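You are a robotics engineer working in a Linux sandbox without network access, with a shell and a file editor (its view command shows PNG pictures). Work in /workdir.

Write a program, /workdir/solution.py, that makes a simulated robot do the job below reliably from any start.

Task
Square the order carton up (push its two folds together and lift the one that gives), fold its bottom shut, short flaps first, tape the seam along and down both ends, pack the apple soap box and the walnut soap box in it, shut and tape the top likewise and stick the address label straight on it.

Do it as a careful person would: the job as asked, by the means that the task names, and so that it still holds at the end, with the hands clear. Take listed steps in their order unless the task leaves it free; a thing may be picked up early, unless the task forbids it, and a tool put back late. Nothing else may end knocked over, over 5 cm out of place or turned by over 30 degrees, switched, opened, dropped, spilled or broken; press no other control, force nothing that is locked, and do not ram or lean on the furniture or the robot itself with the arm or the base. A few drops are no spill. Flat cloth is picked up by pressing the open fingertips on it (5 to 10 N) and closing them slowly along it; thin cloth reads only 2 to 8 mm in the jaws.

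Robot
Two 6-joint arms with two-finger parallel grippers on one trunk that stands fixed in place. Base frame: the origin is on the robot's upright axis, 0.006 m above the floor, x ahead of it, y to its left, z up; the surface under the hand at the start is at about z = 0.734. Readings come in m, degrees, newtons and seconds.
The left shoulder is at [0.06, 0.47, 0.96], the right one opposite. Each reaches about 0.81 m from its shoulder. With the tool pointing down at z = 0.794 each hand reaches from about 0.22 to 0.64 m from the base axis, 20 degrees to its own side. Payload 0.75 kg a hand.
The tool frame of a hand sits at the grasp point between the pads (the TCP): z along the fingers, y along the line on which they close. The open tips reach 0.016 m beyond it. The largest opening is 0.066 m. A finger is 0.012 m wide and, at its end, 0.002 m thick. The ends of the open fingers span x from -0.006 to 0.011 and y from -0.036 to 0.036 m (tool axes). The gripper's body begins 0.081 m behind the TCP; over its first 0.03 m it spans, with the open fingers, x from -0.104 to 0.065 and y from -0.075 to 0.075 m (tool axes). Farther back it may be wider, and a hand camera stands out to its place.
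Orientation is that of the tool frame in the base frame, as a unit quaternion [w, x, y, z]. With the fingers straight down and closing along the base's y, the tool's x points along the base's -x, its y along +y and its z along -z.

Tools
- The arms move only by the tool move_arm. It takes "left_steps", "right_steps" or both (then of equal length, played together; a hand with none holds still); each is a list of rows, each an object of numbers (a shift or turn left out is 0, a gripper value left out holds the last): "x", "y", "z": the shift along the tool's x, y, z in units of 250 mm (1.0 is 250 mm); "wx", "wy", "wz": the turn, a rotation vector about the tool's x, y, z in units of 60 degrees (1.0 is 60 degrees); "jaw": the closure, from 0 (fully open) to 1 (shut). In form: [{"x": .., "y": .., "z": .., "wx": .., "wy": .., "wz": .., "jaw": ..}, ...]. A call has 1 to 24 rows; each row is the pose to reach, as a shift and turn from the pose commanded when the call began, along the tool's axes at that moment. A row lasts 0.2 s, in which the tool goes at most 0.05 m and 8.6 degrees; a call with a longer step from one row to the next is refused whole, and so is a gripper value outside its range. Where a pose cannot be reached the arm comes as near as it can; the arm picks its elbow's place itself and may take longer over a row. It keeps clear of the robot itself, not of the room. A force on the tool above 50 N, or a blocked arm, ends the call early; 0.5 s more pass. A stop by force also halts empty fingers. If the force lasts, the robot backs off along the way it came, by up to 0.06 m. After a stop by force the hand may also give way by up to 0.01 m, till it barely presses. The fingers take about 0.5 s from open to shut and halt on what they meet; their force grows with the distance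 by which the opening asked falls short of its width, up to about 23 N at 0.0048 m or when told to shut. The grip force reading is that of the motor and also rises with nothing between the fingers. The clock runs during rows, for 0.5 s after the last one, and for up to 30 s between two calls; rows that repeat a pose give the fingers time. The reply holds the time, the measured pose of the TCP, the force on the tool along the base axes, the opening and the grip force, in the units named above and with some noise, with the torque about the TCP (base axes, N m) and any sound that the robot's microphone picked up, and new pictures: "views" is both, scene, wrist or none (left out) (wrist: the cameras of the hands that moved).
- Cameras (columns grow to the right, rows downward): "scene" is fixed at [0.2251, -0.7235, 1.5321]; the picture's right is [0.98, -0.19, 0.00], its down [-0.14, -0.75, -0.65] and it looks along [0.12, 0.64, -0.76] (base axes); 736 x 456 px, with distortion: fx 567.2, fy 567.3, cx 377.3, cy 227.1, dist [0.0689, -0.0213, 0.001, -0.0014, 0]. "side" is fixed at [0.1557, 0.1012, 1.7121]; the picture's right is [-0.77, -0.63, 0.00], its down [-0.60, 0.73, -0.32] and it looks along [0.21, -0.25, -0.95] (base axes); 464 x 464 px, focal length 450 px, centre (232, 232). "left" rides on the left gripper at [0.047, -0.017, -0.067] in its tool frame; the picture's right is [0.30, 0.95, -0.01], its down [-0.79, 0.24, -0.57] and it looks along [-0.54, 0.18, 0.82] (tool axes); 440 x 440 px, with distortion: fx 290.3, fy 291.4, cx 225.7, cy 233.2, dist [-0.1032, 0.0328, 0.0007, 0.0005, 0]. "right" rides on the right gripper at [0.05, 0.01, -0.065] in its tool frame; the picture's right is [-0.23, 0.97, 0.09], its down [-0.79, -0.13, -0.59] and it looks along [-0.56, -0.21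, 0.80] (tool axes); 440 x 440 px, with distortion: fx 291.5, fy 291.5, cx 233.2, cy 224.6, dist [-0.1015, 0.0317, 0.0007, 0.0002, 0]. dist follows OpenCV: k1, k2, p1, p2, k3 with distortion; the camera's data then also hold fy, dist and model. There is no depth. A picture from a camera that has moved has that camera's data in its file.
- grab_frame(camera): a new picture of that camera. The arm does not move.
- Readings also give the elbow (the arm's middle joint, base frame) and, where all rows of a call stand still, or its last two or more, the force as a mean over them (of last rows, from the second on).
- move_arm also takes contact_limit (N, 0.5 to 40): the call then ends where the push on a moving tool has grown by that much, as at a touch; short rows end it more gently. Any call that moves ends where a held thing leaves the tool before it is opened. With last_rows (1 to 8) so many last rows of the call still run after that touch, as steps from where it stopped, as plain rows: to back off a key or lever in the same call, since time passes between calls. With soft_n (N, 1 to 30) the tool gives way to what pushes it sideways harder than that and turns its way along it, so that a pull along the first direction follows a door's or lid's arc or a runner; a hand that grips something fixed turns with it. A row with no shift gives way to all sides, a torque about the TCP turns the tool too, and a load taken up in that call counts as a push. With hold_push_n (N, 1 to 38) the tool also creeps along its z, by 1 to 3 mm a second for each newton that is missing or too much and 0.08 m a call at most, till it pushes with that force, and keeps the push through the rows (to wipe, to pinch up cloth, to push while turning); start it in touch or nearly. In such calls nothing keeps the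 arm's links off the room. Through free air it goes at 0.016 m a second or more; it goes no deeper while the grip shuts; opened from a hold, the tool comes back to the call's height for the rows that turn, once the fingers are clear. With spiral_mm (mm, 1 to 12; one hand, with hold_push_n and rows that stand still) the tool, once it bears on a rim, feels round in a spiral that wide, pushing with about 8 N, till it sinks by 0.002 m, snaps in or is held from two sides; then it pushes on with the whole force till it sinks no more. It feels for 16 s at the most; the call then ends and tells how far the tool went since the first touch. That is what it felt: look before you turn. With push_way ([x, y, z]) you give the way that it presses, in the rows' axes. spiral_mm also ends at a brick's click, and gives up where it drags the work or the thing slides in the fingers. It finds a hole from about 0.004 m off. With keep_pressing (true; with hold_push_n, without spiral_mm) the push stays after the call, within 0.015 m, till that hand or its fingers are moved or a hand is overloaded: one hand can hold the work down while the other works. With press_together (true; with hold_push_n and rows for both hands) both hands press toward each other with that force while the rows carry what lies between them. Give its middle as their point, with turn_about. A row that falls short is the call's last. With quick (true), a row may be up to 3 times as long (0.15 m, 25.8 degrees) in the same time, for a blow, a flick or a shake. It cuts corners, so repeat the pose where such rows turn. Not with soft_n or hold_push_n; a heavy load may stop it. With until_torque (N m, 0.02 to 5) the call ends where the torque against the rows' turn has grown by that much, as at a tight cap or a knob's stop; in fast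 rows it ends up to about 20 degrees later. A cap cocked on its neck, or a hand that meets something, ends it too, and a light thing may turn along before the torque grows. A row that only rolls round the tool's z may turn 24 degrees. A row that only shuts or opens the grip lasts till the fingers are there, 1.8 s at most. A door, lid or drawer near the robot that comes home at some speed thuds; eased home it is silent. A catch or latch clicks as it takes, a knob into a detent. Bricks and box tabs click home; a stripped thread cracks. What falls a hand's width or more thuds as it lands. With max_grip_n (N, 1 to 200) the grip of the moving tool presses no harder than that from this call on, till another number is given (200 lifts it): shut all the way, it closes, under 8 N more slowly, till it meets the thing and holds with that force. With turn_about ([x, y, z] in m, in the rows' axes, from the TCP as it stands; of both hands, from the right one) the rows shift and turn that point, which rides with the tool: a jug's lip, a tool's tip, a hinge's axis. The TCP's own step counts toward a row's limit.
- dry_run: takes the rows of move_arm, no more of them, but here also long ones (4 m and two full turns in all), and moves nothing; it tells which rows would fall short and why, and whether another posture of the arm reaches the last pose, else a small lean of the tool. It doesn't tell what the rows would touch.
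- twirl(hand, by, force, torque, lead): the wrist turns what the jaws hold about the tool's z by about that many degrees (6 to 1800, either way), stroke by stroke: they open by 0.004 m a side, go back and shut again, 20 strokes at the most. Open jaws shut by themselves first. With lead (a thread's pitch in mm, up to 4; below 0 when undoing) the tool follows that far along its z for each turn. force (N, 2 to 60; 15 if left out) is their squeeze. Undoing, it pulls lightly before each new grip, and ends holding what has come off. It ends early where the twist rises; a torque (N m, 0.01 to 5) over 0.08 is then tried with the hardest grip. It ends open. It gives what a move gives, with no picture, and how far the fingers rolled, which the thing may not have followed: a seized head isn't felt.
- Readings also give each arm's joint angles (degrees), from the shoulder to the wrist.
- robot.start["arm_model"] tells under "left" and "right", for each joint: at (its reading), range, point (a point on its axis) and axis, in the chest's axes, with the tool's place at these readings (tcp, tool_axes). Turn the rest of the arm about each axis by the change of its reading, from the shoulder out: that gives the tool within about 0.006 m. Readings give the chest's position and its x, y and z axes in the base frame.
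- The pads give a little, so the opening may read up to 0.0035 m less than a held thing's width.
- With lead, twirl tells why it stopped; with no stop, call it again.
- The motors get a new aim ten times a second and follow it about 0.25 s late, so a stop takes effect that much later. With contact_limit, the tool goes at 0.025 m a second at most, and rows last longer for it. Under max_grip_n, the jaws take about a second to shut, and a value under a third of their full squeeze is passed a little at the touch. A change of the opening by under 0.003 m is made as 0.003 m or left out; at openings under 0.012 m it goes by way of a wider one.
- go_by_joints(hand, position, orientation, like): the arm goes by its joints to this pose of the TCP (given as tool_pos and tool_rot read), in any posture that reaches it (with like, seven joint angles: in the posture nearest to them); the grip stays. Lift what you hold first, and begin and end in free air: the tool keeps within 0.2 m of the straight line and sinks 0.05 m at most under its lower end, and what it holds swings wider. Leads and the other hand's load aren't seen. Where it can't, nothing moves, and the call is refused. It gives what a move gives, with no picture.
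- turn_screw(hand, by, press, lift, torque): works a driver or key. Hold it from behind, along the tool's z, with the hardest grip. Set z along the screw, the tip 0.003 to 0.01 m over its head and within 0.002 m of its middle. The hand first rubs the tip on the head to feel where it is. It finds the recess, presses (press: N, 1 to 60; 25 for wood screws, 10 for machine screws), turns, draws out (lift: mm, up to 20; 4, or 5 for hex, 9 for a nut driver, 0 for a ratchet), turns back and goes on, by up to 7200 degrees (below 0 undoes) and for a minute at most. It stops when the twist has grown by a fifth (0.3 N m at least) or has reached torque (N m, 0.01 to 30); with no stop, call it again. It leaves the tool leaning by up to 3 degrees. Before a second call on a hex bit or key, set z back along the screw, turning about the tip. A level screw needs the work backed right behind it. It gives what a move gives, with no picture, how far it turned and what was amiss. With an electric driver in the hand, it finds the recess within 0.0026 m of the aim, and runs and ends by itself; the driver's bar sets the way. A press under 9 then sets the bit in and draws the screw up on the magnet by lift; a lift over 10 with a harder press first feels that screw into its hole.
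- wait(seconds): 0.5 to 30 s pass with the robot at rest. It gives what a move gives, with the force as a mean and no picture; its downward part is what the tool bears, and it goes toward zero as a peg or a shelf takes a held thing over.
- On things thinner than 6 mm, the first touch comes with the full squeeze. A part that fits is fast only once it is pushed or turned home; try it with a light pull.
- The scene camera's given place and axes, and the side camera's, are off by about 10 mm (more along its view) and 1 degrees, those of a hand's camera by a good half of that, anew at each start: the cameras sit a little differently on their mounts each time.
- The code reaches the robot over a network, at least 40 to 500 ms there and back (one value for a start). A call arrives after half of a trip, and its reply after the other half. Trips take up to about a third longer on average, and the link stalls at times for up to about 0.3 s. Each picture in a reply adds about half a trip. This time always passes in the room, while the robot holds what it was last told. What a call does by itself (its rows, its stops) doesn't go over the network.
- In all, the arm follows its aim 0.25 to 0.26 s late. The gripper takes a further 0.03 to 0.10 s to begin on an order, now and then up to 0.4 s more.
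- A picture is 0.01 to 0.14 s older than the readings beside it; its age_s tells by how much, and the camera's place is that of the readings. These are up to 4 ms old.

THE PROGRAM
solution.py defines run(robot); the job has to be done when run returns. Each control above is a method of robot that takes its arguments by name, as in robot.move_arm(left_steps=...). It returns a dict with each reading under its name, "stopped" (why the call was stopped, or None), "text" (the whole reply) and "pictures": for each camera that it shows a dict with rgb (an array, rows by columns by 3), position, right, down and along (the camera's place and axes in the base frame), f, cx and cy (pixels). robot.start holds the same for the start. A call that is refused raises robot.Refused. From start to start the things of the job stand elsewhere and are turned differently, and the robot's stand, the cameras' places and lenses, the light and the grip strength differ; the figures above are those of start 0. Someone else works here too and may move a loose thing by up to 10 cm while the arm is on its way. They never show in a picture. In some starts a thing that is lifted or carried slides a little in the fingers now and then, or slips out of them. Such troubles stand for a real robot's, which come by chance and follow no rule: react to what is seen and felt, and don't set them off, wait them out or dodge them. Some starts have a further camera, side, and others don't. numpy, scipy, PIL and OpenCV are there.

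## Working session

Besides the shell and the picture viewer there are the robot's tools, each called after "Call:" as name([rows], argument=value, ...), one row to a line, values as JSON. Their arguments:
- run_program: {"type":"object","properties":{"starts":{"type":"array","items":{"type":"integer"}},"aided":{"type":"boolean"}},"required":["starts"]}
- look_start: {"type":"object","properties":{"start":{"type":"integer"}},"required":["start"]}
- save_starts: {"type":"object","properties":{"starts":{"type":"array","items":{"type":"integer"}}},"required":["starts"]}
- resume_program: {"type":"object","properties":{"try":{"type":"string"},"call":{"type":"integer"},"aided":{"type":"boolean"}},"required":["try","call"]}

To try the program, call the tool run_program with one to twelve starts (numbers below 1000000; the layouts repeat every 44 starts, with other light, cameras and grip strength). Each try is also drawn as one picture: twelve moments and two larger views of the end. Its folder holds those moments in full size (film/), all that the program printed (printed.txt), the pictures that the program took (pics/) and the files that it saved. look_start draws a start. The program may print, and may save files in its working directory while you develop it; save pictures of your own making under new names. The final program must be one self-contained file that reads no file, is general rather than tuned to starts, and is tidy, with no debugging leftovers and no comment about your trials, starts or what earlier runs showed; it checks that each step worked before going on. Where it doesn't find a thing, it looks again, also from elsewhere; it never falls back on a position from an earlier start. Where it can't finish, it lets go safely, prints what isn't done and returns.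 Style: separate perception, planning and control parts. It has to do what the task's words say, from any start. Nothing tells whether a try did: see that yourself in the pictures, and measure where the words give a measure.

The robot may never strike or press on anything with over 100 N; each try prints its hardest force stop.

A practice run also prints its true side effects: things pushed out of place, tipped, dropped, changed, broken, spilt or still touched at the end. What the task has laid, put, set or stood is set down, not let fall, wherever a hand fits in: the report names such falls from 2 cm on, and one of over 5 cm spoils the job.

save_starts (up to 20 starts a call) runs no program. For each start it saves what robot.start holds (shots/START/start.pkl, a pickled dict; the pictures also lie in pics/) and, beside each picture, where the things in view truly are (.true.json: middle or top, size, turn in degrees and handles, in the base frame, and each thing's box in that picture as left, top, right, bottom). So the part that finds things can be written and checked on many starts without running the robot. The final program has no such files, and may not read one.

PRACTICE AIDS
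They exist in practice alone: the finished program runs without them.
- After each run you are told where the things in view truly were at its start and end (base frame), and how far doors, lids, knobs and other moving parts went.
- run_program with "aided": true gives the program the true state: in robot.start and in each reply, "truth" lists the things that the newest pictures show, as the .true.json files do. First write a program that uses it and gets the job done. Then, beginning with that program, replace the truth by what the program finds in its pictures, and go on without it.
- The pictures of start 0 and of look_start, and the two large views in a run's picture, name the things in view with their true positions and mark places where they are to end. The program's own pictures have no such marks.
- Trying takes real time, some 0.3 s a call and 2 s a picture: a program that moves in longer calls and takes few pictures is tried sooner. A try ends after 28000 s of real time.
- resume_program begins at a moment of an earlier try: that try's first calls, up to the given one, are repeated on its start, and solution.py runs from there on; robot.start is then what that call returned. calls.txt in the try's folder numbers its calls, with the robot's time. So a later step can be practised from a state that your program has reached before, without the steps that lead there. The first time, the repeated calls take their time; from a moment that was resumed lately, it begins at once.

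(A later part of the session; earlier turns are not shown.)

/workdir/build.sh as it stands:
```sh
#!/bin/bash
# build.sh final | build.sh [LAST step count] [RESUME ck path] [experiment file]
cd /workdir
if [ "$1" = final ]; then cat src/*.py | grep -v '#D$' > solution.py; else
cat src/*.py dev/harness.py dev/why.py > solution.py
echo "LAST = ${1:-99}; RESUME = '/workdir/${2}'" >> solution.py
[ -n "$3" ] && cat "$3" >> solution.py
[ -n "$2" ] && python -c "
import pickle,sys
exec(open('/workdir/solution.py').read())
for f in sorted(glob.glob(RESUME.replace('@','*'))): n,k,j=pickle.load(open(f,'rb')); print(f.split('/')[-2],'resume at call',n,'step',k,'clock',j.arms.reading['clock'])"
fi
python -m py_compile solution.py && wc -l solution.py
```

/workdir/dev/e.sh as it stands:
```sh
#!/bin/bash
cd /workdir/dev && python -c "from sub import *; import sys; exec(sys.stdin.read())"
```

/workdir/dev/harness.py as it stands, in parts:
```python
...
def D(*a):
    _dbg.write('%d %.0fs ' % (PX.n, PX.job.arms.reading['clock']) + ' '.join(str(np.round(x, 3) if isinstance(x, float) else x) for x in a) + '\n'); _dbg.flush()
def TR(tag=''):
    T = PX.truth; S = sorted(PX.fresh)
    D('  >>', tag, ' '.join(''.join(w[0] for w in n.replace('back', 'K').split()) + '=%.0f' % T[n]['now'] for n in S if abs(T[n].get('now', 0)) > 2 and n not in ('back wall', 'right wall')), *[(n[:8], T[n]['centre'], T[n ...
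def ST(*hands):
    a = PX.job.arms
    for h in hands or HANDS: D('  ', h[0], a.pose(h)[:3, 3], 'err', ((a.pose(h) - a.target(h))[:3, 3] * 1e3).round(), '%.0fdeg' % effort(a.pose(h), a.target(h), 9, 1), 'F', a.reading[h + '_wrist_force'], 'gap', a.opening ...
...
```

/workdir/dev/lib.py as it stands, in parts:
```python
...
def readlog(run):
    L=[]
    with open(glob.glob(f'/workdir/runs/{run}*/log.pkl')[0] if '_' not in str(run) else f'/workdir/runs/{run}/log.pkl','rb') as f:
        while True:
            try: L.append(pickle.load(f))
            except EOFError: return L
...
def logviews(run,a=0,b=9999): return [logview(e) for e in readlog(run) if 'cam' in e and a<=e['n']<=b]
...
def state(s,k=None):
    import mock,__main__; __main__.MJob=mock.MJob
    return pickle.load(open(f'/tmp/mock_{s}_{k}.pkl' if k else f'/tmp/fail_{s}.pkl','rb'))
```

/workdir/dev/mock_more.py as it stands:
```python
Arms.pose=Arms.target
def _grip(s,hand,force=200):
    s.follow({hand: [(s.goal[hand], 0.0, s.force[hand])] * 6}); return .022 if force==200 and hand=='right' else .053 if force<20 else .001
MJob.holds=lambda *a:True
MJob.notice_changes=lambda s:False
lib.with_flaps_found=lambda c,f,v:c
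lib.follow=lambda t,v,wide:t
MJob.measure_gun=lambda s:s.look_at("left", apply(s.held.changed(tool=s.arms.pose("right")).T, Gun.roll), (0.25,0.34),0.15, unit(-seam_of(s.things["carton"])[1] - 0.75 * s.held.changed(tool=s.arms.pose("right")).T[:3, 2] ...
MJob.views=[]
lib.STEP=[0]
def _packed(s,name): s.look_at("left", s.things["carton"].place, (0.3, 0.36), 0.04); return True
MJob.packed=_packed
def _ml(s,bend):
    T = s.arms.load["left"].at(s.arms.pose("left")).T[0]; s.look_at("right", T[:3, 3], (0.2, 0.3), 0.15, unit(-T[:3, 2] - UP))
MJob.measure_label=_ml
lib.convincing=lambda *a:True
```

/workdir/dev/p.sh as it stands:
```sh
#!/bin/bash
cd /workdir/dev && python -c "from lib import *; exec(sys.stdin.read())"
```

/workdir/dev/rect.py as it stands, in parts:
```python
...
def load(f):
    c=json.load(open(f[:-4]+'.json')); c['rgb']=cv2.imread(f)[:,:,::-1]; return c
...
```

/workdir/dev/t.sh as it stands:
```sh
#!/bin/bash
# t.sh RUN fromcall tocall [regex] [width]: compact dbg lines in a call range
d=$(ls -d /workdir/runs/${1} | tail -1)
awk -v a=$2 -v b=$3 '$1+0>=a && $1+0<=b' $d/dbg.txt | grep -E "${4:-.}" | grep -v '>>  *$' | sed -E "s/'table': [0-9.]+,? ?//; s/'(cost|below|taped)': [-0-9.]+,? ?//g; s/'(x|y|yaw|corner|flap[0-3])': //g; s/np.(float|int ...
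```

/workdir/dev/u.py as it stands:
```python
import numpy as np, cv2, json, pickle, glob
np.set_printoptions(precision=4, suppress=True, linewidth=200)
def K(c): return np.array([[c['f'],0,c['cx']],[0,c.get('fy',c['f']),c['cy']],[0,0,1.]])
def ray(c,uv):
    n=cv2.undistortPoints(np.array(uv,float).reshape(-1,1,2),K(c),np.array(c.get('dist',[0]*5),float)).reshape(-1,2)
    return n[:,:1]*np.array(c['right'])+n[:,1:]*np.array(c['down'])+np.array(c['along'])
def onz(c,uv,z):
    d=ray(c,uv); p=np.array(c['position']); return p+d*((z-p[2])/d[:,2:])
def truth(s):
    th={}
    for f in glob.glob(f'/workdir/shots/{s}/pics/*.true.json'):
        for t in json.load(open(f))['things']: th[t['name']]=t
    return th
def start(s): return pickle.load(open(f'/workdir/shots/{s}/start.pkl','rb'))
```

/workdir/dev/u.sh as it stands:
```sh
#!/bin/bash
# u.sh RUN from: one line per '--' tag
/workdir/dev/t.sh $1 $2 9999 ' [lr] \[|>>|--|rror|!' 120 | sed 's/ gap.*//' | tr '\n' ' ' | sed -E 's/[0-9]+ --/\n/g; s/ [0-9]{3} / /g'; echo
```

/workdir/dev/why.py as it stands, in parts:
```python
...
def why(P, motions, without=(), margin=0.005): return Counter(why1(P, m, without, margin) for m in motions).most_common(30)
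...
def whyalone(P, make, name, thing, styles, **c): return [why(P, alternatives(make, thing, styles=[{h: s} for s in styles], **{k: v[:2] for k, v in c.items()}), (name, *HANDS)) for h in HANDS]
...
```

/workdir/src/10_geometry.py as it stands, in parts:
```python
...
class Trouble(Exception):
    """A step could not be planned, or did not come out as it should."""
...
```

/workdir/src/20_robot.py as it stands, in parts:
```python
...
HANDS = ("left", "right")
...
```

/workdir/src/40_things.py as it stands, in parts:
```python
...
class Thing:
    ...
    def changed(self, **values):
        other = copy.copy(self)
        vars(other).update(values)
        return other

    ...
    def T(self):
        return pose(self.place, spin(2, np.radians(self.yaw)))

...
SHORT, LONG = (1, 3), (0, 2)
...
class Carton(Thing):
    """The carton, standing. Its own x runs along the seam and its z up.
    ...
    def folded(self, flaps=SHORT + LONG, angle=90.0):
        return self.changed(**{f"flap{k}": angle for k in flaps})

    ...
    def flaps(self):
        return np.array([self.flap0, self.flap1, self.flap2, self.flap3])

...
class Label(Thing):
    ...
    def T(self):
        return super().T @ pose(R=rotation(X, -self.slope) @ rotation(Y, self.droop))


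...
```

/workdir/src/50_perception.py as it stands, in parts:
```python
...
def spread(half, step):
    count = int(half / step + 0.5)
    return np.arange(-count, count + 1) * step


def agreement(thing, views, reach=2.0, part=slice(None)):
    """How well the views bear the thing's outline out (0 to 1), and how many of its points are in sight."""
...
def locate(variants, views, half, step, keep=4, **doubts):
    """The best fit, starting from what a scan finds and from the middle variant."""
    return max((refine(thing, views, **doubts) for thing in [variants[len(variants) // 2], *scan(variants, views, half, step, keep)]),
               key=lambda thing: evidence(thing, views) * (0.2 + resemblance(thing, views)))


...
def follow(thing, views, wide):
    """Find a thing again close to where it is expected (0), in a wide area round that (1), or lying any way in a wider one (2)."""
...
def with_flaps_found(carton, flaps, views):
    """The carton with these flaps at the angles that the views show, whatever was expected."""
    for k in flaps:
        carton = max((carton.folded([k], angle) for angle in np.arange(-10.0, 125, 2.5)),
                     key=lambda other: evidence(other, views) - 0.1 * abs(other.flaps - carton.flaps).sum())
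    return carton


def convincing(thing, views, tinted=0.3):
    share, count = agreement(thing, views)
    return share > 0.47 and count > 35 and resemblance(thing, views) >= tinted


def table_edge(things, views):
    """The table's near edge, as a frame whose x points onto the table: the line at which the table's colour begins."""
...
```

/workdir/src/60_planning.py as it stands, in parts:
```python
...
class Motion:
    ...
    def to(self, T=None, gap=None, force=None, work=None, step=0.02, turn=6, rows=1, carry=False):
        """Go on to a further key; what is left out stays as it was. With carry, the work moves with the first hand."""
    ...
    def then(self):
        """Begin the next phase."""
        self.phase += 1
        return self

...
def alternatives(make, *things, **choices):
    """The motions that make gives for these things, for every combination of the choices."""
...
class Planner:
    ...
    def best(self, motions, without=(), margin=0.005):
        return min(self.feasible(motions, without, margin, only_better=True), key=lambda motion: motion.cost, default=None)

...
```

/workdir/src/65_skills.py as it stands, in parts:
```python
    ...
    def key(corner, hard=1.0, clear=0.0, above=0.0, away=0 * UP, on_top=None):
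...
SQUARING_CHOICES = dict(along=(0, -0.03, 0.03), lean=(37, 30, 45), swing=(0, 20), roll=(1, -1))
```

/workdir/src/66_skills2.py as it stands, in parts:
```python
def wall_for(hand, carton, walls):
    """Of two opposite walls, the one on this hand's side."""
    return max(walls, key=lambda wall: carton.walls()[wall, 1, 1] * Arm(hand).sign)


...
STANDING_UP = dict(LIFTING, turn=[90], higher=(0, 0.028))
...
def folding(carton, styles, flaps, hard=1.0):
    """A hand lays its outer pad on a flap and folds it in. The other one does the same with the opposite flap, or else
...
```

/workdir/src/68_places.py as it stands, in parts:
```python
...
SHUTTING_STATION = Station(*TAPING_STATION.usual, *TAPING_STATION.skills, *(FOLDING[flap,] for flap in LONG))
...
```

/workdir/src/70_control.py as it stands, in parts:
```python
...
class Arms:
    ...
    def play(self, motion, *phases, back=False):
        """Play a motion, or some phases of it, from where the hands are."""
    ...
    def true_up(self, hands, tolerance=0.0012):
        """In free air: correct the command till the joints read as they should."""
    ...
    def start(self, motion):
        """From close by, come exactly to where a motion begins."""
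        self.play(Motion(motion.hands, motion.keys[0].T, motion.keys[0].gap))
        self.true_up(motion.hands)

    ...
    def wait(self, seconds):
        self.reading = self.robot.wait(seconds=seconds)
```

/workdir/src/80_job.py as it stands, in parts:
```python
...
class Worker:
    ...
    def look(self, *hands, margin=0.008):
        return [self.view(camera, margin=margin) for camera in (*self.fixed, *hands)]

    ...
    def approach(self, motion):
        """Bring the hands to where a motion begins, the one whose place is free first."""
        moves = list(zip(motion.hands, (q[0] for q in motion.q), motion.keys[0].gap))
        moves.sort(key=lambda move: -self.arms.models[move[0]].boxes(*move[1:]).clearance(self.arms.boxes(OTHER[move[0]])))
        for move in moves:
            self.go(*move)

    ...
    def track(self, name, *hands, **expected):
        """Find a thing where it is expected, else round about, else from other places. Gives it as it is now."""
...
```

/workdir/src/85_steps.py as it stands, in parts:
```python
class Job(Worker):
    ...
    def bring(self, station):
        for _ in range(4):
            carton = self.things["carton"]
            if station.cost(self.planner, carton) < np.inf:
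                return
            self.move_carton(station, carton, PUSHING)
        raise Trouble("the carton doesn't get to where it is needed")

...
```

View /workdir/pics/m.png

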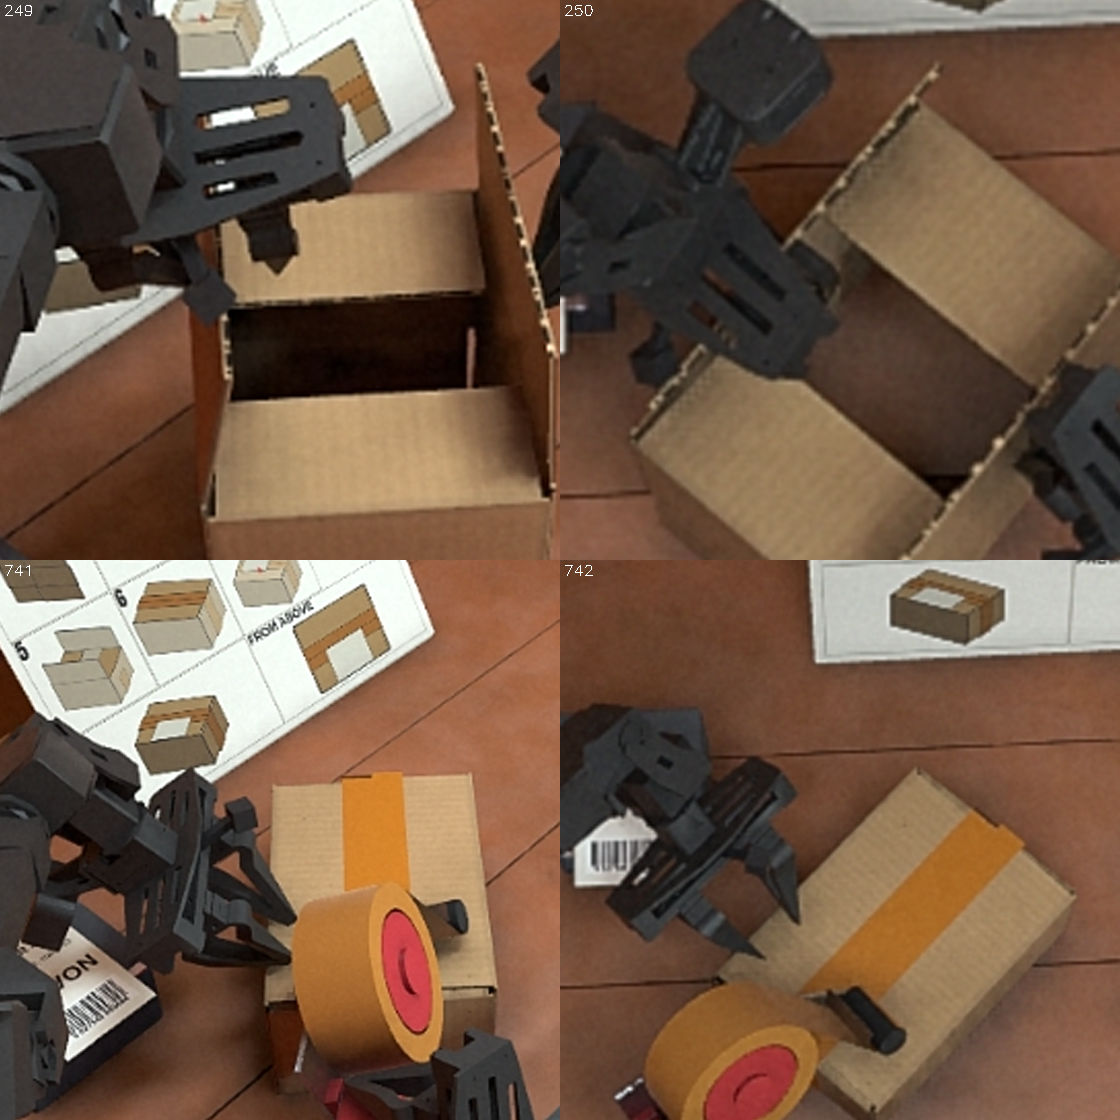

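```bash
cd /workdir && grep -h 'true middle\|roller [34]' runs/06[6-9]*/dbg.txt runs/070*/dbg.txt | cut -d' ' -f3- | tr -s ' ' | tr '\n' ';' | cut -c1-1500; echo; grep -h -A22 'fold the flaps' runs/07[01]*/dbg.txt | grep -o "styles': {.*}}" | sort | uniq -c | sort -rn | head; sed -n 175,256p src/66_skills2.py | grep -v '^$' | head -30; sed -n 100,159p src/68_places.py
```

```text
 true middle [ 1. -0. 1.]; true middle [ 2. 1. -0.]; roller 3 [127. 3. 5.] behind -0.006 pull 1.2; roller 4 [131. -56. 9.] behind -0.001 pull 1.2; true middle [5. 2. 5.]; true middle [3. 2. 5.]; true middle [-1. 2. 5.]; true middle [ 2. -2. 1.]; true middle [ 0. -2. 0.]; true middle [1. 2. 1.]; roller 3 [130. 3. 2.] behind -0.009 pull 1.2; roller 4 [131. -48. 2.] behind 0.004 pull 1.2; true middle [ 3. 4. -1.]; true middle [2. 4. 0.]; roller 3 [126. 8. 3.] behind -0.003 pull 1.2; roller 4 [129. -40. 5.] behind 0.005 pull 1.2; roller 4 [130. -40. 4.] behind 0.005 pull 1.727; roller 4 [129. -43. 4.] behind 0.002 pull 2.249; true middle [4. 2. 7.]; true middle [4. 1. 7.]; true middle [5. 2. 6.];

      5 styles': {'left': (-1, 20, 0, 0), 'right': (1, 20, 0, 0)}}
      2 styles': {'left': (np.int64(165), 12, 33), 'right': (np.int64(-30), -12, -33)}}
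      2 styles': {'left': (-1, 20, 0), 'right': (1, 20, 0)}}
      2 styles': {'left': (-1, 15, 30, 0.027), 'right': (-1, 30, 15, 0.018)}}
      1 styles': {'left': (np.int64(180), 12, 33), 'right': (np.int64(150), 12, 33)}}
      1 styles': {'left': (np.int64(180), 12, 12), 'right': (np.int64(150), 12, 33)}}
      1 styles': {'left': (np.int64(150), 12, 52), 'right': (np.int64(150), 12, 33)}}
      1 styles': {'left': (np.int64(150), 12, 33), 'right': (np.int64(180), 12, 52)}}
      1 styles': {'left': (np.int64(150), 12, 33), 'right': (np.int64(-30), -12, -33)}}
      1 styles': {'left': (1, 30, 30), 'right': (1, 30, 0)}}
TAKING_GUN = dict(make=taking_gun, lean=(42, 35), turn=(0, 7, -7))
TAPING = dict(make=taping, first=(90, 84), last=(28, 34))
PACKING_GRIP = pose((-0.024, 0, 0.027), axes(leaning(X, 12), -Y))  # high and near one end, so that the hand has room in the carton
PACKING_LOAD = Soap(0, 0, 0, 0).solids().at(inverse(PACKING_GRIP))
def taking_soap(soap, end):
    return taking(soap, "left", pose(R=rotation(UP, end)) @ PACKING_GRIP, 0.05)
def packing(carton, hand, slot, side, tilt, entry):
    """The hand leans across the carton and sets the soap down beside its middle. Phases: down; out."""
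    ahead = seam_of(carton)[1]
    across = np.cross(UP, ahead)
    def key(tilt, above):
        T = pose(R=rotation(across, tilt) @ axes(leaning(side * across, 30), side * np.cross(across, UP)))
        soap = PACKING_LOAD.at(T)
        low = np.r_[soap.T[0, :2, 3], soap.corners()[..., 2].min()]
        return shifted(T, carton.place + 0.031 * slot * ahead - 0.021 * side * across + (1.3 * CARD + above) * UP - low)
    way = [key(entry * -Arm(hand).sign, HEIGHT + FLAP + 0.015), key(-tilt * slot, 0.085), key(-tilt * slot, 0)]
    motion = Motion(hand, way[0], 0, cost=0.04 * tilt + 0.005 * entry)
    motion.load[hand], motion.around = PACKING_LOAD.grown(-0.01), carton.solids().grown(-0.002)
    motion.to(way[1], step=0.012, turn=4).to(way[2], step=0.007).then()
    return motion.to(way[1], OPEN, step=0.01).to(way[0], step=0.015)
TAKING_SOAP = dict(make=taking_soap, end=(0, 180))
PACKING = dict(make=packing, side=(1, -1), tilt=(6, 14), entry=(0, 15, 30))
PINCH = 0.014  # how much of the label's length is between the fingers
SAG = 12  # by how many degrees it hangs down from them
def label_grip(swing, roll):
    """The tool's pose on the label, in a frame at the pinched end whose y runs along the label and whose z is its face."""
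    return tool_at((0.03 * sin(swing), PINCH - 0.004 * abs(sin(swing)), 0), axes(heading(90 + swing), roll * UP))
def taking_label(feeder, hand, bend, swing, roll):
    """The fingers come round the label's free end, which they bend up as they shut. Phases: in; up."""
    front = pose((0, Feeder.label_front, Feeder.top + 0.001))


def flipping_in_place(carton, **how):
    return handling(carton, goal=flipped(carton), **how)


class Station:
    """A place for the carton at which certain motions can be done. It lies round about x, y and the seam's azimuth."""

    def __init__(self, x, y, azimuth, *skills):
        self.usual, self.skills = np.array([x, y, azimuth]), skills

    def cost(self, planner, carton, skills=None):
        planner, total = planner.given(carton=carton), 0.0
        for skill in skills or self.skills:
            name = "feeder" if skill is TAKING_LABEL else "carton"
            motion = planner.best(planner.options(name, planner.things[name], **skill), (name, *HANDS))
            if not motion:
                return np.inf
            total += motion.cost
        return total

    def find(self, planner, carton, after, way):
        """The best place to which the carton can be brought this way, or else one part of the way to it; after is its
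        shape from then on."""
        offsets = np.array(list(product(spread(0.1, 0.025), spread(0.075, 0.025), spread(16, 8))))
        now, furniture = np.r_[carton.middle[:2, 3], azimuth(seam_of(carton)[1])], planner.furniture(["carton"])

        def goal(k, part=1.0):
            return after.changed(**dict(zip(("x", "y", "yaw"), now + part * (self.usual + offsets[k] - now))))

        @lru_cache(None)
        def roughly(k):
            there = goal(k)
            room, inside = there.solids().clearance(furniture, 0.05), planner.on_table(there.walls()[:, :3, 3])
            aside = np.cross(heading((there.yaw + now[2]) / 2), there.place - carton.place) @ UP * (after is carton)
            cost = np.linalg.norm(offsets[k] / (0.06, 0.04, 14)) + 30 * (0.05 - room) + 60 * max(0.025 - inside, 0) + 30 * abs(aside)
            return np.inf if room < 0.012 or inside < -0.025 else cost

        @lru_cache(None)
        def closely(k):
            cost = roughly(k) + (roughly(k) < np.inf and 0.5 * self.cost(planner, goal(k)))
            os.environ.get("WHY") and D("  station", goal(k).place[:2], goal(k).yaw, cost, WHYST(self, planner, carton, goal(k), way))  #D
            return cost

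        for part in (1.0, 0.6, 0.3, 0.0):
            places = (k for k in sorted(range(len(offsets)), key=roughly)[:60] if closely(k) < np.inf)
            costs = ((closely(k) + 0.5 * self.cost(planner, carton, [dict(way, goal=[goal(k, part)])]), k) for k in places)
            found = list(islice((entry for entry in costs if entry[0] < np.inf), 3))
            if found:
                return goal(min(found)[1], part)
        raise Trouble("no place to work on the carton")


FOLDING_STATION = Station(0.39, -0.05, 112, FOLDING[SHORT])
TAPING_STATION = Station(0.42, -0.095, 138, dict(TAPING, held=[HeldGun(49)], first=[90], last=[28]), HOLDING_ASTRIDE, HOLDING_ASIDE)
SHUTTING_STATION = Station(*TAPING_STATION.usual, *TAPING_STATION.skills, *(FOLDING[flap,] for flap in LONG))
FLIPPING_STATION = Station(0.39, -0.055, 100, dict(LIFTING, make=flipping_in_place, turn=(180, -180)))
PACKING_STATION = Station(0.37, -0.02, 108, *(dict(PACKING, hand=["left"], slot=[slot]) for slot in (-1, 1)))
LABEL_STATION = Station(0.38, -0.13, 140, TAKING_LABEL, *(dict(LAYING_LABEL, grip=[label_grip(-50, roll)]) for roll in (1, -1)))
```

```bash
cd /workdir && dev/e.sh <<'EOF'
sub(66, '''    motion.to(**key(end, 0, 90, last, 2), rows=5).to(**key(end, 0, 45, last, 1), rows=4).then()
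    motion.to(**key(end, 0.003, 0, last, 0.5), rows=5).to(**key(end, 0.012, 0, last, 2), rows=4)
''', '''    motion.to(**key(end, 0, 90, last, 2), rows=5).to(**key(end, 0, 60, last, 1), rows=4).to(**key(end + 0.005, 0.011, 35, last), rows=5).then()
    motion.to(**key(end, 0.008, 0, last, 0.5), rows=4).to(**key(end, 0.014, 0, last, 2), rows=4)
''')
EOF
cat > /tmp/x1.py <<'EOF'
def experiment(job):
    job.bring(SHUTTING_STATION)
    flap = wall_for('left', job.things['carton'], LONG)
    for style in ((-1,15,30), (1,15,30), (-1,15,20), (1,15,40), (-1,30,30), (-1,15,40), (1,30,40)):
        carton = job.things['carton']
        m = job.planner.best(alternatives(folding, carton, flaps=[(flap,)], styles=[dict(left=style, right=r) for r in product((1,-1),(30,40),(0,15))]), ['carton'])
        if not m: D('-- none', style); continue
        job.approach(m); carton = job.track('carton', *HANDS); m = folding(carton, **m.choice); job.arms.start(m)
        job.arms.play(m, 0); job.arms.true_up(HANDS); job.arms.play(m, 1); D('--', style, m.keys[0].T[0][2, 0].round(2), carton.flaps[flap].round()); ST('left'); job.look(); TR()
        job.arms.play(m, 1, back=True); job.arms.play(m, 0, back=True); job.things['carton'] = carton.folded((flap,), 8)
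EOF
./build.sh 5 runs/071_start27/ck_5.pkl /tmp/x1.py
```

```text
071_start27 resume at call 214 step 5 clock 343.8
2651 solution.py
```

Call:
resume_program(try="071_start27", call=214, aided=true)

```text
start 27: the program ran to its end; ended at 513 s after 111 calls; force stops 0; side effects: none; picture: runs/081_start27/film.png
truly, at the start (base frame, m): order carton middle [0.406, -0.143, 0.74], turned -91.0 degrees; apple soap box middle [0.396, 0.011, 0.753], turned 171.0 degrees; order carton inside top [0.362, -0.142, 0.817], turned -91.0 degrees; walnut soap box middle [0.364, 0.227, 0.753], turned 32.0 degrees; address label middle [0.504, 0.135, 0.814], turned -88.0 degrees; order carton left wall middle [0.407, -0.108, 0.747], turned to 2.0 degrees (shut 90.0, open 0.0); order carton left bottom flap middle [0.322, -0.107, 0.747], turned to 0.0 degrees (shut 90.0, open 0.0); order carton front bottom flap middle [0.318, -0.142, 0.74], turned to 0.0 degrees (shut 90.0, open 0.0); label feeder middle [0.53, 0.136, 0.776], turned -88.0 degrees; order carton back wall middle [0.405, -0.293, 0.749], turned to 178.0 degrees (shut 90.0, open 0.0); order carton left top flap middle [0.492, -0.108, 0.747], turned to 0.0 degrees (shut 90.0, open 0.0); order carton front top flap middle [0.495, -0.144, 0.74], turned to 0.0 degrees (shut 90.0, open 0.0); order carton back bottom flap middle [0.316, -0.292, 0.749], turned to 0.0 degrees (shut 90.0, open 0.0); order carton back top flap middle [0.494, -0.293, 0.749], turned to 0.0 degrees (shut 90.0, open 0.0); red tape gun middle [0.432, -0.507, 0.767], turned 32.0 degrees; carton leaflet middle [0.758, -0.218, 0.871], turned -88.0 degrees
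truly, at the end (base frame, m): order carton middle [0.363, -0.119, 0.865], turned -34.0 degrees; apple soap box middle [0.479, 0.306, 0.753], turned 171.0 degrees; order carton inside top [0.406, -0.056, 0.909], turned -34.0 degrees; walnut soap box middle [0.359, 0.304, 0.753], turned 33.0 degrees; address label middle [0.504, 0.135, 0.814], turned -88.0 degrees; order carton front bottom flap middle [0.364, -0.118, 0.954], turned to 1.4 degrees (shut 90.0, open 0.0); order carton back bottom flap middle [0.449, -0.004, 0.952], turned to 15.5 degrees (shut 90.0, open 0.0); order carton left bottom flap middle [0.347, -0.017, 0.91], turned to 92.5 degrees (shut 90.0, open 0.0); order carton right bottom flap middle [0.471, -0.097, 0.91], turned to 93.0 degrees (shut 90.0, open 0.0); order carton back wall middle [0.455, 0.004, 0.865], turned to 92.6 degrees (shut 90.0, open 0.0); order carton left wall middle [0.316, 0.005, 0.865], turned to 87.4 degrees (shut 90.0, open 0.0); order carton right wall middle [0.502, -0.12, 0.865], turned to 87.4 degrees (shut 90.0, open 0.0); order carton front top flap middle [0.364, -0.119, 0.776], turned to 1.3 degrees (shut 90.0, open 0.0); order carton left top flap middle [0.316, 0.005, 0.78], turned to -0.1 degrees (shut 90.0, open 0.0); order carton right top flap middle [0.502, -0.12, 0.78], turned to 0.0 degrees (shut 90.0, open 0.0); order carton back top flap middle [0.454, 0.004, 0.776], turned to 1.3 degrees (shut 90.0, open 0.0)
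truly, parts that move: order carton left wall turns from 90 (shut) to 0 (open) degrees: 2 at the start, 2 to 123.7 on the way, 87.4 at the end; order carton left bottom flap turns from 90 (shut) to 0 (open) degrees: 0 at the start, -0.1 to 155.2 on the way, 92.5 at the end; order carton front bottom flap turns from 90 (shut) to 0 (open) degrees: 0 at the start, 0 to 2.2 on the way, 1.4 at the end; order carton back wall turns from 90 (shut) to 0 (open) degrees: 178 at the start, 56.3 to 178 on the way, 92.6 at the end; order carton left top flap turns from 90 (shut) to 0 (open) degrees: 0 at the start, -0.1 to 0 on the way, -0.1 at the end; order carton front top flap turns from 90 (shut) to 0 (open) degrees: 0 at the start, 0 to 1.6 on the way, 1.3 at the end; order carton back bottom flap turns from 90 (shut) to 0 (open) degrees: 0 at the start, 0 to 35.4 on the way, 15.5 at the end; order carton back top flap turns from 90 (shut) to 0 (open) degrees: 0 at the start, -0.5 to 1.4 on the way, 1.3 at the end
clock 513 calls 325 cpu 36
```

```bash
cd /workdir && dev/u.sh 081_start27 214 | sed 's/lbf=9. lw=8. rbf=9.//'
```

```text
 (-1 15 30) -.5 -.0 l [.446 -.027 .986] err [3 -1 4] 1deg F [-1.3 9.1 4.9] >> Kbf=30 fbf=2  [.365 -.126 .865] -39.0 90) 
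 (1 15 30) .5 9.0 l [.434 -.021 .979] err [-4  -2] 1deg F [-3.3 10.8 5.4] >> Kbf=35  [.363 -.123 .865] -37.0 90) 
 none (-1 15 20) 
 (1 15 40) .64 13.0 l [.432 -.017 .977] err [-2 - -3] 1deg F [.1 5.6 7.1] >> Kbf=35  [.364 -.121 .865] -36.0 90) 
 (-1 30 30) -.5 15.0 l [.436 -.009 .978] err [-1 2 -6] 1deg F [2.3 5.0 6.5] >> Kbf=33  [.363 -.121 .865] -36.0 90) 
 none (-1 15 40) 
 (1 30 40) .64 13.0 l [.43 -.008 .979] err [-3 - -3] 1deg F [1.3 4.6 5.3] >> Kbf=34  [.363 -.12 .865] -35.0 90) 
```

```bash
cd /workdir && sed -n '/^def refine/,/^def table_edge/p' src/50_perception.py | grep -v '^$'; sed -n '/^class Carton/,/^class Soap/p' src/40_things.py | grep -v '^$'
```

```text
def refine(thing, views, reaches=(5, 3, 2, 1.3, 1), **doubts):
    """Fit the thing's place, and further values that are named with their doubt, to the views."""
    doubts = {"x": 0.01, "y": 0.01, "yaw": 5, **doubts}
    cameras = [view.T for view in views]
    def moved(x):
        return thing.changed(**{name: getattr(thing, name) + doubt * step for (name, doubt), step in zip(doubts.items(), x)})
    return moved(settle(lambda x: (moved(x).outline(), moved(x).solids(), cameras), np.zeros(len(doubts)), views, reaches))
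def locate(variants, views, half, step, keep=4, **doubts):
    """The best fit, starting from what a scan finds and from the middle variant."""
    return max((refine(thing, views, **doubts) for thing in [variants[len(variants) // 2], *scan(variants, views, half, step, keep)]),
               key=lambda thing: evidence(thing, views) * (0.2 + resemblance(thing, views)))
def turned(thing, half, step):
    return [thing.changed(yaw=thing.yaw + by) for by in spread(half, step)]
def follow(thing, views, wide):
    """Find a thing again close to where it is expected (0), in a wide area round that (1), or lying any way in a wider one (2)."""
    half, step, turns = ((0.02, 0.005, (6, 3)), (0.14, 0.009, (42, 6)), (0.3, 0.009, (90 if isinstance(thing, Carton) else 176, 8)))[wide]
    if isinstance(thing, Soap) and wide:
        turns = 84, 12
    if not isinstance(thing, Carton) or thing.corner < 5 and wide < 2:
        return locate(turned(thing, *turns), views, (half, half), step, 3)
    corners = [thing.corner] if thing.taped or thing.below else np.arange(2, 125, 11.0) if wide else np.maximum(thing.corner + spread(12, 6), 2)
    variants = [variant.changed(corner=corner) for variant in turned(thing, *turns) for corner in corners]
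    return locate(variants, views, (half, half), step, 3, corner=5, **{f"flap{k}": 4 for k in range(4) if not thing.taped})
def with_flaps_found(carton, flaps, views):
    """The carton with these flaps at the angles that the views show, whatever was expected."""
    for k in flaps:
        carton = max((carton.folded([k], angle) for angle in np.arange(-10.0, 125, 2.5)),
                     key=lambda other: evidence(other, views) - 0.1 * abs(other.flaps - carton.flaps).sum())
    return carton
def convincing(thing, views, tinted=0.3):
    share, count = agreement(thing, views)
    return share > 0.47 and count > 35 and resemblance(thing, views) >= tinted
def table_edge(things, views):
class Carton(Thing):
    """The carton, standing. Its own x runs along the seam and its z up.
    Walls 0 to 3 face -y, +x, +y and -x. corner is the angle between walls (90 when square), flap0 to flap3 tell how
    far the upper flaps are folded in, and below how far the lower ones are (0, or 90 when shut).
    """
    tint = (-0.36, -0.08), (-0.62, -0.16), (3.9, 9)
    edges = [Outline.box(half, 0.0105) for half in PANELS]
    local_outline = Outline.joined(edges)
    panel_of = np.repeat(np.arange(12), [len(e.points) for e in edges])
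    corner, below, flap0, flap1, flap2, flap3, taped = 90.0, 0.0, 0.0, 0.0, 0.0, 0.0, False
    def folded(self, flaps=SHORT + LONG, angle=90.0):
        return self.changed(**{f"flap{k}": angle for k in flaps})
    @property
    def flaps(self):
        return np.array([self.flap0, self.flap1, self.flap2, self.flap3])
    @property
    def middle(self):
        """The frame in the middle of the four walls."""
        return self.T @ pose((HEIGHT / 2 + (CARD / 2 if self.below else FLAP)) * UP)
    def walls(self):
        """Frames in the middle of the walls, with y inward."""
        side, turned = WIDTH / 2 * heading(self.corner), np.radians([0, self.corner, 180, 180 + self.corner])
        return self.middle @ pose([-side, LENGTH / 2 * X, side, -LENGTH / 2 * X], spin(2, turned)) @ pose(-CARD / 2 * Y)
    def hinges(self):
        """Frames in the middle of the upper flaps' creases, with x along them and y inward."""
        return self.walls() @ pose(np.outer(HINGES, UP))
    def solids(self):
        walls = self.walls()
        upper = walls @ pose(np.outer(HINGES, UP), spin(0, -np.radians(self.flaps))) @ pose(FLAP / 2 * UP)
        lower = walls @ pose(np.outer(-HINGES, UP), spin(0, np.radians(self.below))) @ pose(-FLAP / 2 * UP)
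        return Boxes(np.concatenate([walls, upper, lower]), PANELS)
    def outline(self):
        """The panels' edges; where one panel runs on flat into the next, the edge faces nowhere."""
        T, local = self.solids().T[self.panel_of], self.local_outline
        R = np.swapaxes(T[:, :3, :3], 1, 2)
        rim, wall, level = local.faces.sum(1), self.panel_of % 4, self.panel_of // 4
        bend = np.where((level == 1) & (rim[:, 2] == 1) & self.taped, 0, 90.0)
        bend = np.where(rim[:, 2] == np.choose(level, [1, -1, 9]), abs(self.flaps[wall]), bend)
        bend = np.where(rim[:, 2] == np.choose(level, [-1, 9, 1]), self.below, bend)
        bend = np.where((level == 0) & (rim[:, 0] == (-1) ** wall), self.corner, bend)
        return Outline((local.points[:, None] @ R)[:, 0] + T[:, :3, 3], (local.along[:, None] @ R)[:, 0],
                       local.faces @ R * (bend > 20)[:, None, None])
class LyingCarton(Carton):
    """The carton lying on wall 0, flat or opened up. x and y tell where that wall's middle is, and yaw points to the
    fold that lifts. Its "upper" flaps are the bottom's."""
    corner = 2.0
    size, hold = (LENGTH + WIDTH, HEIGHT + 2 * FLAP), (WIDTH / 2, 0, 0.003)  # while it is flat
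    @property
    def middle(self):
        return self.T @ pose(CARD * UP, spin(0, np.pi / 2)) @ pose(WIDTH / 2 * heading(self.corner))
class Unexplored(Thing):
    """The space that things may fill, as long as they have not been found."""
    local_solids = Boxes.spanning((0.2, 1, -1, 1, 0, 0.09), (0.6, 1, -0.7, 0.4, 0, 0.29))
class Soap(Thing):
```

```bash
cd /workdir && dev/e.sh <<'EOF'
sub(50, 'def follow(thing, views, wide):', 'def follow(thing, views, wide, flaps_known=False):')
sub(50, '''    return locate(variants, views, (half, half), step, 3, corner=5, **{f"flap{k}": 4 for k in range(4) if not thing.taped})
''', '''    found = locate(variants, views, (half, half), step, 3, corner=5, **{f"flap{k}": 4 for k in range(4) if not thing.taped})
    if flaps_known or thing.taped or isinstance(thing, LyingCarton) or convincing(found, views) and not wide:
        return found
    return follow(with_flaps_found(found, LONG + SHORT, views), views, 0, True)
''')
sub(85, '''            self.arms.play(motion, 1)
            ST(); self.look(); TR(); D("  spread", self.arms.spread())  #D
            self.arms.play(motion, 2)
            self.arms.wait(4)
''', '''            self.arms.play(motion, 1)
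            ST(); self.look(); TR(); D("  spread", self.arms.spread())  #D
            motion = self.hard_enough(motion)
            self.arms.play(motion, 2)
            self.arms.wait(4)
''')
sub(85, '''    def fold(self, flaps):''', '''    def hard_enough(self, motion):
        """A folding motion that has begun, with as much force as the creases turn out to need."""
        hard, choice = 1.0, motion.choice
        while self.arms.spread() > 0.004 + 0.003 * len(choice["flaps"]):
            hard += 0.3
            if hard > 2:
                self.arms.play(motion, 0, 1, back=True)
                raise Trouble("a flap doesn't give")
            motion = folding(self.things["carton"], hard=hard, **choice)
            self.arms.play(motion.end_of(1))
            D("  harder", hard, self.arms.spread())  #D
        return motion

    def fold(self, flaps):''')
sub(60, '''    def series(self, name):''', '''    def end_of(self, phase):
        """A motion that goes straight to where this phase ends."""
        other = copy.copy(self)
        other.keys = [key for key in self.keys if key.phase == phase][-1:]
        return other

    def series(self, name):''')
sub(85, '''                motion.keys = keys[-1:] if attempt else keys
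                self.arms.play(motion)
''', '''                self.arms.play(motion.end_of(phase) if attempt else motion, phase)
''')
EOF
./build.sh 99 >/dev/null; grep -n 'def logviews' -A12 dev/lib.py | head -30; dev/p.sh <<'EOF'
for a,b in ((257,260),(261,266),(267,270),(284,285)):
    V=logviews('071_start27',a,b); V=V[0] if isinstance(V,tuple) else V
    c=Carton(.413,-.072,140.7,0).changed(**[e for e in readlog('071_start27') if e['n']==b][0]['things']['carton'][1])
    for w in (0,1):
        f=follow(c,V,w); print(b,w,np.round([f.x,f.y,f.yaw,f.corner,*f.flaps],3),np.round(agreement(f,V),2),convincing(f,V))
EOF
```

```text
30:def logviews(run,a=0,b=9999): return [logview(e) for e in readlog(run) if 'cam' in e and a<=e['n']<=b]
31-def over(v,*things,size=400,pad=25):
32-    im=v.rgb.copy(); im[~v.clear,2]=im[~v.clear,2]//2+70; P=np.vstack([t.outline().points[v.sees(t.outline(),t.solids())] for t in things]); u=v.project(P)
33-    lo,hi=np.clip(u.min(0)-pad,0,v.size-60).astype(int),np.clip(u.max(0)+pad,60,v.size).astype(int); sc=size/(hi-lo).max()
34-    im=cv2.warpAffine(im,np.array([[sc,0,-sc*lo[0]],[0,sc,-sc*lo[1]]]),(size,size),flags=cv2.INTER_CUBIC)
35-    for p in (u-lo)*sc:
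36-        if abs(p).max()<3000: cv2.circle(im,tuple((p*8).astype(int)),7,(0,255,0),-1,cv2.LINE_AA,3)
37-    return im
38-import types; sys.modules['sol']=sys.modules[__name__]
39-exec(open('/workdir/dev/why.py').read())
40-def D(*a): print(*a)
41-def loadck(p): return pickle.load(open(glob.glob('/workdir/runs/'+p.replace('/','*/ck_')+'.pkl')[0],'rb'))[2]
42-def state(s,k=None):
260 0 [  0.416  -0.087 137.661  91.901 102.322  90.443  -4.28   79.543] [  0.15 696.  ] False
260 1 [  0.315   0.027 128.571  99.118 109.756 100.934  -1.533  86.331] [  0.13 523.  ] False
266 0 [  0.413  -0.033 132.955 102.753   2.743  13.531   0.346  74.242] [  0.31 686.  ] False
266 1 [  0.402  -0.016 133.994  85.746   6.858  89.698  -0.373  92.481] [  0.6 689. ] True
270 0 [  0.433  -0.053 133.642  79.973   4.351  12.452   0.579  74.234] [  0.32 623.  ] False
270 1 [  0.399  -0.018 133.141  87.305   2.992  89.294   1.282  91.771] [  0.62 666.  ] True
285 0 [  0.437  -0.059 132.819  86.562   5.371  10.077  -0.059  58.03 ] [  0.35 565.  ] False
285 1 [  0.403  -0.018 133.871  85.214   6.336  89.442  -0.72   92.348] [  0.64 571.  ] True
```

```bash
cd /workdir && cat dev/why.py | head -40; sed -n 42,50p dev/lib.py; dev/p.sh <<'EOF'
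for s in (8,34,36,29,30):
    j=pickle.load(open('/tmp/fail_%d.pkl'%s,'rb')); c=j.things['carton']
    print(s, np.round([c.x,c.y,c.yaw,c.corner],2), {n:np.round([t.x,t.y,t.yaw],2).tolist() for n,t in j.things.items() if n!='carton'}, j.planner.table_edge[0,3].round(2))
EOF
```

```text
from collections import Counter
PARTS = 'motor rail d405 bracket cam'.split()
def why1(P, m, without=(), margin=0.005):
    if not np.isfinite(P.postures(m)):
        for k, h in enumerate(m.hands):
            qs = [P.arms.models[h].backward(m.series('T')[:, k], f) for f in (0, 1)]; q = max(qs, key=lambda q: (headroom(q) > 3).sum()); r = headroom(q); i = r.argmin()
            if r[i] <= 3: return h[0] + (' reach' if not np.isfinite(q[i]).all() or q[i, 2] < .48 else ' j%d' % np.minimum(q[i] - LIMITS[:, 0], LIMITS[:, 1] - q[i]).argmin()) + ' p%d' % m.keys[i].phase
        return 'jump'
    obs = {n: t.solids() for n, t in P.things.items() if n not in without}; obs.update(stand=STAND, room=ROOM_WALLS, around=m.around); g = m.gaps(); W = []
    for k, h in enumerate(m.hands):
        ld = m.load.get(h, P.arms.load[h]); l0 = Boxes() if len(m.keys[0].work.half) else ld; whole, body = (P.arms.models[h].boxes(m.q[k], g[:, k], t, ld if t else l0) for t in (1, 0)); W.append(whole)
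        for n, o, b, mg in [(n, o, whole, margin) for n, o in obs.items()] + [('table', Boxes.spanning((0, 1, -1.2, 1, 0.5, P.things["carton"].table)), body, margin), ('work', m.work(), body, 0)] + [(o, P.arms.boxes(o), body, margin) for o in HANDS if o not in (*m.hands, *without)]:
            c = b.clearance(o)
            if c.min() < mg:
                j = np.argmin([b[i:i + 1].clearance(o).min() for i in range(len(b.half))]); nf = 8 if b is whole else 4
                return '%s %s-%s p%d' % (h[0], (PARTS + ['finger'] * nf + ['load'] * len((ld if b is whole else l0).half) + ['upper'] * 2 + ['fore'] * 3 + ['wrist'])[j], n, m.keys[c.argmin()].phase)
    if len(W) == 2 and W[0].clearance(W[1]).min() - .005 < margin: return 'arms p%d' % m.keys[W[0].clearance(W[1]).argmin()].phase
    for n, o in obs.items():
        c = m.work().clearance(o, .03)
        if c.min() < min(.008, c[0] - .002): return 'work-%s p%d' % (n, m.keys[c.argmin()].phase)
    return 'ok'
def why(P, motions, without=(), margin=0.005): return Counter(why1(P, m, without, margin) for m in motions).most_common(30)
_choose = Planner.choose
def choose(s, purpose, motions, without=(), margin=0.005):
    motions = list(motions)
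    try: return _choose(s, purpose, motions, without, margin)
    except Trouble: D('WHY', purpose, str(why(s, motions[::len(motions) // 150 + 1], without, margin)[:5])); raise
Planner.choose = choose
_options = Planner.options
def whyalone(P, make, name, thing, styles, **c): return [why(P, alternatives(make, thing, styles=[{h: s} for s in styles], **{k: v[:2] for k, v in c.items()}), (name, *HANDS)) for h in HANDS]
def options(s, name, thing, make, **c):
    L = list(_options(s, name, thing, make, **c))
    if not L and 'styles' in c and sys._getframe(1).f_code.co_name == 'reach': D('WHY alone', str([w[:4] for w in whyalone(s, make, name, thing, **c)]))
    return L
Planner.options = options
def WHYST(st, P, carton, goal, way):
    if not os.environ.get('WHY'): return '-'
    for c, sk in [(goal, s) for s in st.skills] + [(carton, dict(way, goal=[goal]))]:
        if st.cost(P, c, [sk]) == np.inf:
            n = 'feeder' if sk is TAKING_LABEL else 'carton'; P = P.given(carton=c); c = P.things[n]; sk = dict(sk); make = sk.pop('make'); L = list(_options(P, n, c, make, **sk))
def state(s,k=None):
    import mock,__main__; __main__.MJob=mock.MJob
    return pickle.load(open(f'/tmp/mock_{s}_{k}.pkl' if k else f'/tmp/fail_{s}.pkl','rb'))Traceback (most recent call last):
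  File "<string>", line 1, in <module>
    from lib import *; exec(sys.stdin.read())
                       ~~~~^^^^^^^^^^^^^^^^^^
  File "<string>", line 2, in <module>
AttributeError: Can't get attribute 'MJob' on <module '__main__' (<class '_frozen_importlib.BuiltinImporter'>)>
```

```bash
cd /workdir && dev/p.sh <<'EOF'
for s in (8,34,36,29,30):
    j=state(s); c=j.things['carton']; P=j.planner
    print(s, np.round([c.x,c.y,c.yaw,c.corner],2), {n:np.round([t.x,t.y,t.yaw],2).tolist() for n,t in j.things.items() if n in ('feeder','apple','walnut')}, P.table_edge[0,3].round(2))
    if c.corner>60:
        g=Carton(.39,-.05,112,c.table); sk=dict(STANDING_UP,goal=[g]); sk.pop('make'); print('   ',[w[:5] for w in whyalone(P,handling,'carton',c,**sk)])
    else: print('   ', why(P,alternatives(squaring,c,**SQUARING_CHOICES),['carton'])[:6])
ok=[state(s,2).things['carton'] for s in range(40) if os.path.exists('/tmp/mock_%d_2.pkl'%s)]
EOF
cd dev; G='plan|move the|astray|WHY' python mock.py 0 3 29 30 0 2>&1 | cut -c1-200 | tail -40
```

```text
8 [   0.46   -0.11 -113.     80.  ] {'feeder': [0.66, 0.17, -87.0], 'apple': [0.32, 0.34, 160.0], 'walnut': [0.44, 0.31, 106.0]} 0.25
    [[('l reach p0', 48), ('l j1 p0', 40), ('l d405-feeder p0', 4), ('l cam-feeder p0', 4)], [('ok', 62), ('r d405-table p0', 12), ('r j5 p2', 9), ('r j5 p4', 6), ('r d405-table p4', 4)]]
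34 [   0.38   -0.17 -105.     80.  ] {'feeder': [0.55, 0.11, -94.0], 'apple': [0.32, 0.31, -35.0], 'walnut': [0.44, 0.31, 128.0]} 0.19
    [[('l j1 p0', 24), ('l rail-feeder p0', 20), ('l cam-feeder p0', 16), ('l wrist-feeder p0', 12), ('l d405-feeder p0', 12)], [('ok', 44), ('r wrist-gun p0', 12), ('r j5 p2', 9), ('r fore-stand p0', 8), ('r d405-stand p0', 8)]]
36 [   0.46   -0.13 -106.     80.  ] {'feeder': [0.61, 0.18, -89.0], 'apple': [0.36, 0.31, -54.0], 'walnut': [0.48, 0.31, 95.0]} 0.27
    [[('l j1 p0', 40), ('l reach p0', 24), ('l wrist-feeder p0', 12), ('l cam-feeder p0', 12), ('l d405-feeder p0', 8)], [('ok', 46), ('r d405-gun p0', 14), ('r wrist-gun p0', 12), ('r j5 p2', 8), ('r d405-table p4', 4)]]
29 [   0.21   -0.04 -119.18    2.  ] {'feeder': [0.56, 0.13, -85.0], 'apple': [0.4, 0.31, -17.0], 'walnut': [0.32, 0.39, -42.0]} 0.23
    [('r j5 p0', 24), ('jump', 12)]
30 [   0.49   -0.14 -100.      2.  ] {'feeder': [0.62, 0.1, -89.0], 'apple': [0.52, 0.27, -37.0], 'walnut': [0.6, -0.02, 172.0]} 0.31
    [('l reach p0', 10), ('l j1 p2', 10), ('l d405-feeder p2', 5), ('l cam-feeder p2', 3), ('l reach p2', 2), ('l j1 p1', 2)]
29 126s cpu14 plan [0.37] | move the apple [left, 1, 0, 0.008, 0, 0, 0] 0.59 | move the walnut [left, 1, 0, 0.045, 0, 0, 0] 2.11 | astray [] | move the carton [270, 0.05, right, 0, 1] 0.73 | plan [0.]
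30 43s cpu6 plan [1.64 2.33 2.38] | move the apple [left, 1, 20, 0.008, 0, 0, 0] 0.99 | move the gun [right, -1, 0, 0, 0.002] 0.31 | astray [walnut] | WHY move the carton [(work-walnut p1, 1)] | TROUB
 0 214s cpu46 plan [1.21] | move the walnut [left, -1, 0, 0.008, 10, 0, 0] 2.9 | move the gun [right, -1, 0, 0, 0.002] 1.79 | astray [apple] | move the carton [270, 0.05, right, -20, 1] 1.21 | plan [0
```

```bash
cd /workdir && sed -n 86,99p src/68_places.py; sed -n '/^class Soap/,/^class Feeder/p' src/40_things.py | head -22; grep -n 'size\b\|\.hold\b' src/*.py | grep -v '^src/30' | cut -c1-140; grep -n 'nudg\|slid\|def shift' -A1 dev/mock.py | head -20
```

```text
    soaps = {name: planner.things[name] for name in astray if name != "gun"}
    for name in sorted(astray, key=lambda name: -planner.things[name].y):
        good = (place for place in free_places(planner, name) if well_placed(planner, name, place, zones, 0.024))
        yield name, moving_plan(planner, name, islice(good, 0, 48, 3))
    for name, soap in soaps.items():
        nearer = (place for place in free_places(planner, name) if (place.place - soap.place) @ heading(140) > 0.05)
        yield name, moving_plan(planner, name, islice(filter(in_the_open, nearer), 16))
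    for (name, soap), far, way in product(soaps.items(), (0.03, 0.05, 0.08), (0, 90, 180, 270)):
        if in_the_open(soap.moved(far * heading(soap.yaw + way))):
            yield name, planner.best(planner.options(name, soap, way=[way], far=[far], **NUDGING), (name, *HANDS))


def flipped(carton):
    return Carton(carton.x, carton.y, carton.yaw, carton.table).changed(below=90.0, corner=180 - carton.corner)
class Soap(Thing):
    """A soap box; size is its extent along its own x and y and upward."""

    tints = {"apple": ((-0.07, 0.35), (-1.0, -0.3), (3.9, 9)), "walnut": ((-0.42, -0.14), (0.17, 0.6), (3.5, 9))}
    size = (0.08, 0.054, 0.03)
    hold, drag = (0, 0, 0.015), 0.0  # where the fingertips take it to put it aside, and what pull that needs
    breadth, gap, squeeze, weight = 0.054, OPEN, 12, 1.0  # between the fingers, shut and open; in newtons

    def solids(self):
        return Boxes((self.T @ pose(self.size[2] / 2 * UP))[None], np.array([self.size]) / 2)

    def outline(self):
        box = self.solids()
        return Outline.box(box.half[0], 0.005).at(box.T[0])


class Feeder(Thing):
src/40_things.py:108:    size, hold = (LENGTH + WIDTH, HEIGHT + 2 * FLAP), (WIDTH / 2, 0, 0.003)  # while it is flat
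src/40_things.py:122:    """A soap box; size is its extent along its own x and y and upward."""
src/40_things.py:125:    size = (0.08, 0.054, 0.03)
src/40_things.py:130:        return Boxes((self.T @ pose(self.size[2] / 2 * UP))[None], np.array([self.size]) / 2)
src/50_perception.py:222:            size = (off * off).sum(1, keepdims=True) + 1e-9
src/50_perception.py:223:            return np.r_[x, (2 * weights[:, None] * off * np.sqrt(6 * np.log1p(size / 6) / size)).ravel()]
src/65_skills.py:28:    spot = apply(thing.T, thing.hold) + along * ahead
src/65_skills.py:47:    side = apply(thing.T, thing.hold) - (thing.size[way % 180 // 90] / 2 + 0.01 - 0.012 * sin(lean)) * ahead
src/65_skills.py:49:    motion = Motion(hand, shifted(touch, 0.05 * UP - 0.01 * ahead), min(thing.size[1] - 0.024, OPEN), thing.solids(), co
src/68_places.py:56:        if room_from(place, [furniture]) > 0.025 and planner.on_table(apply(place.T, place.hold)) > 0.055:
src/80_job.py:8:SEARCHES = {  # where on the table to search: the thing at the middle of that area, its half size, turns and step
```

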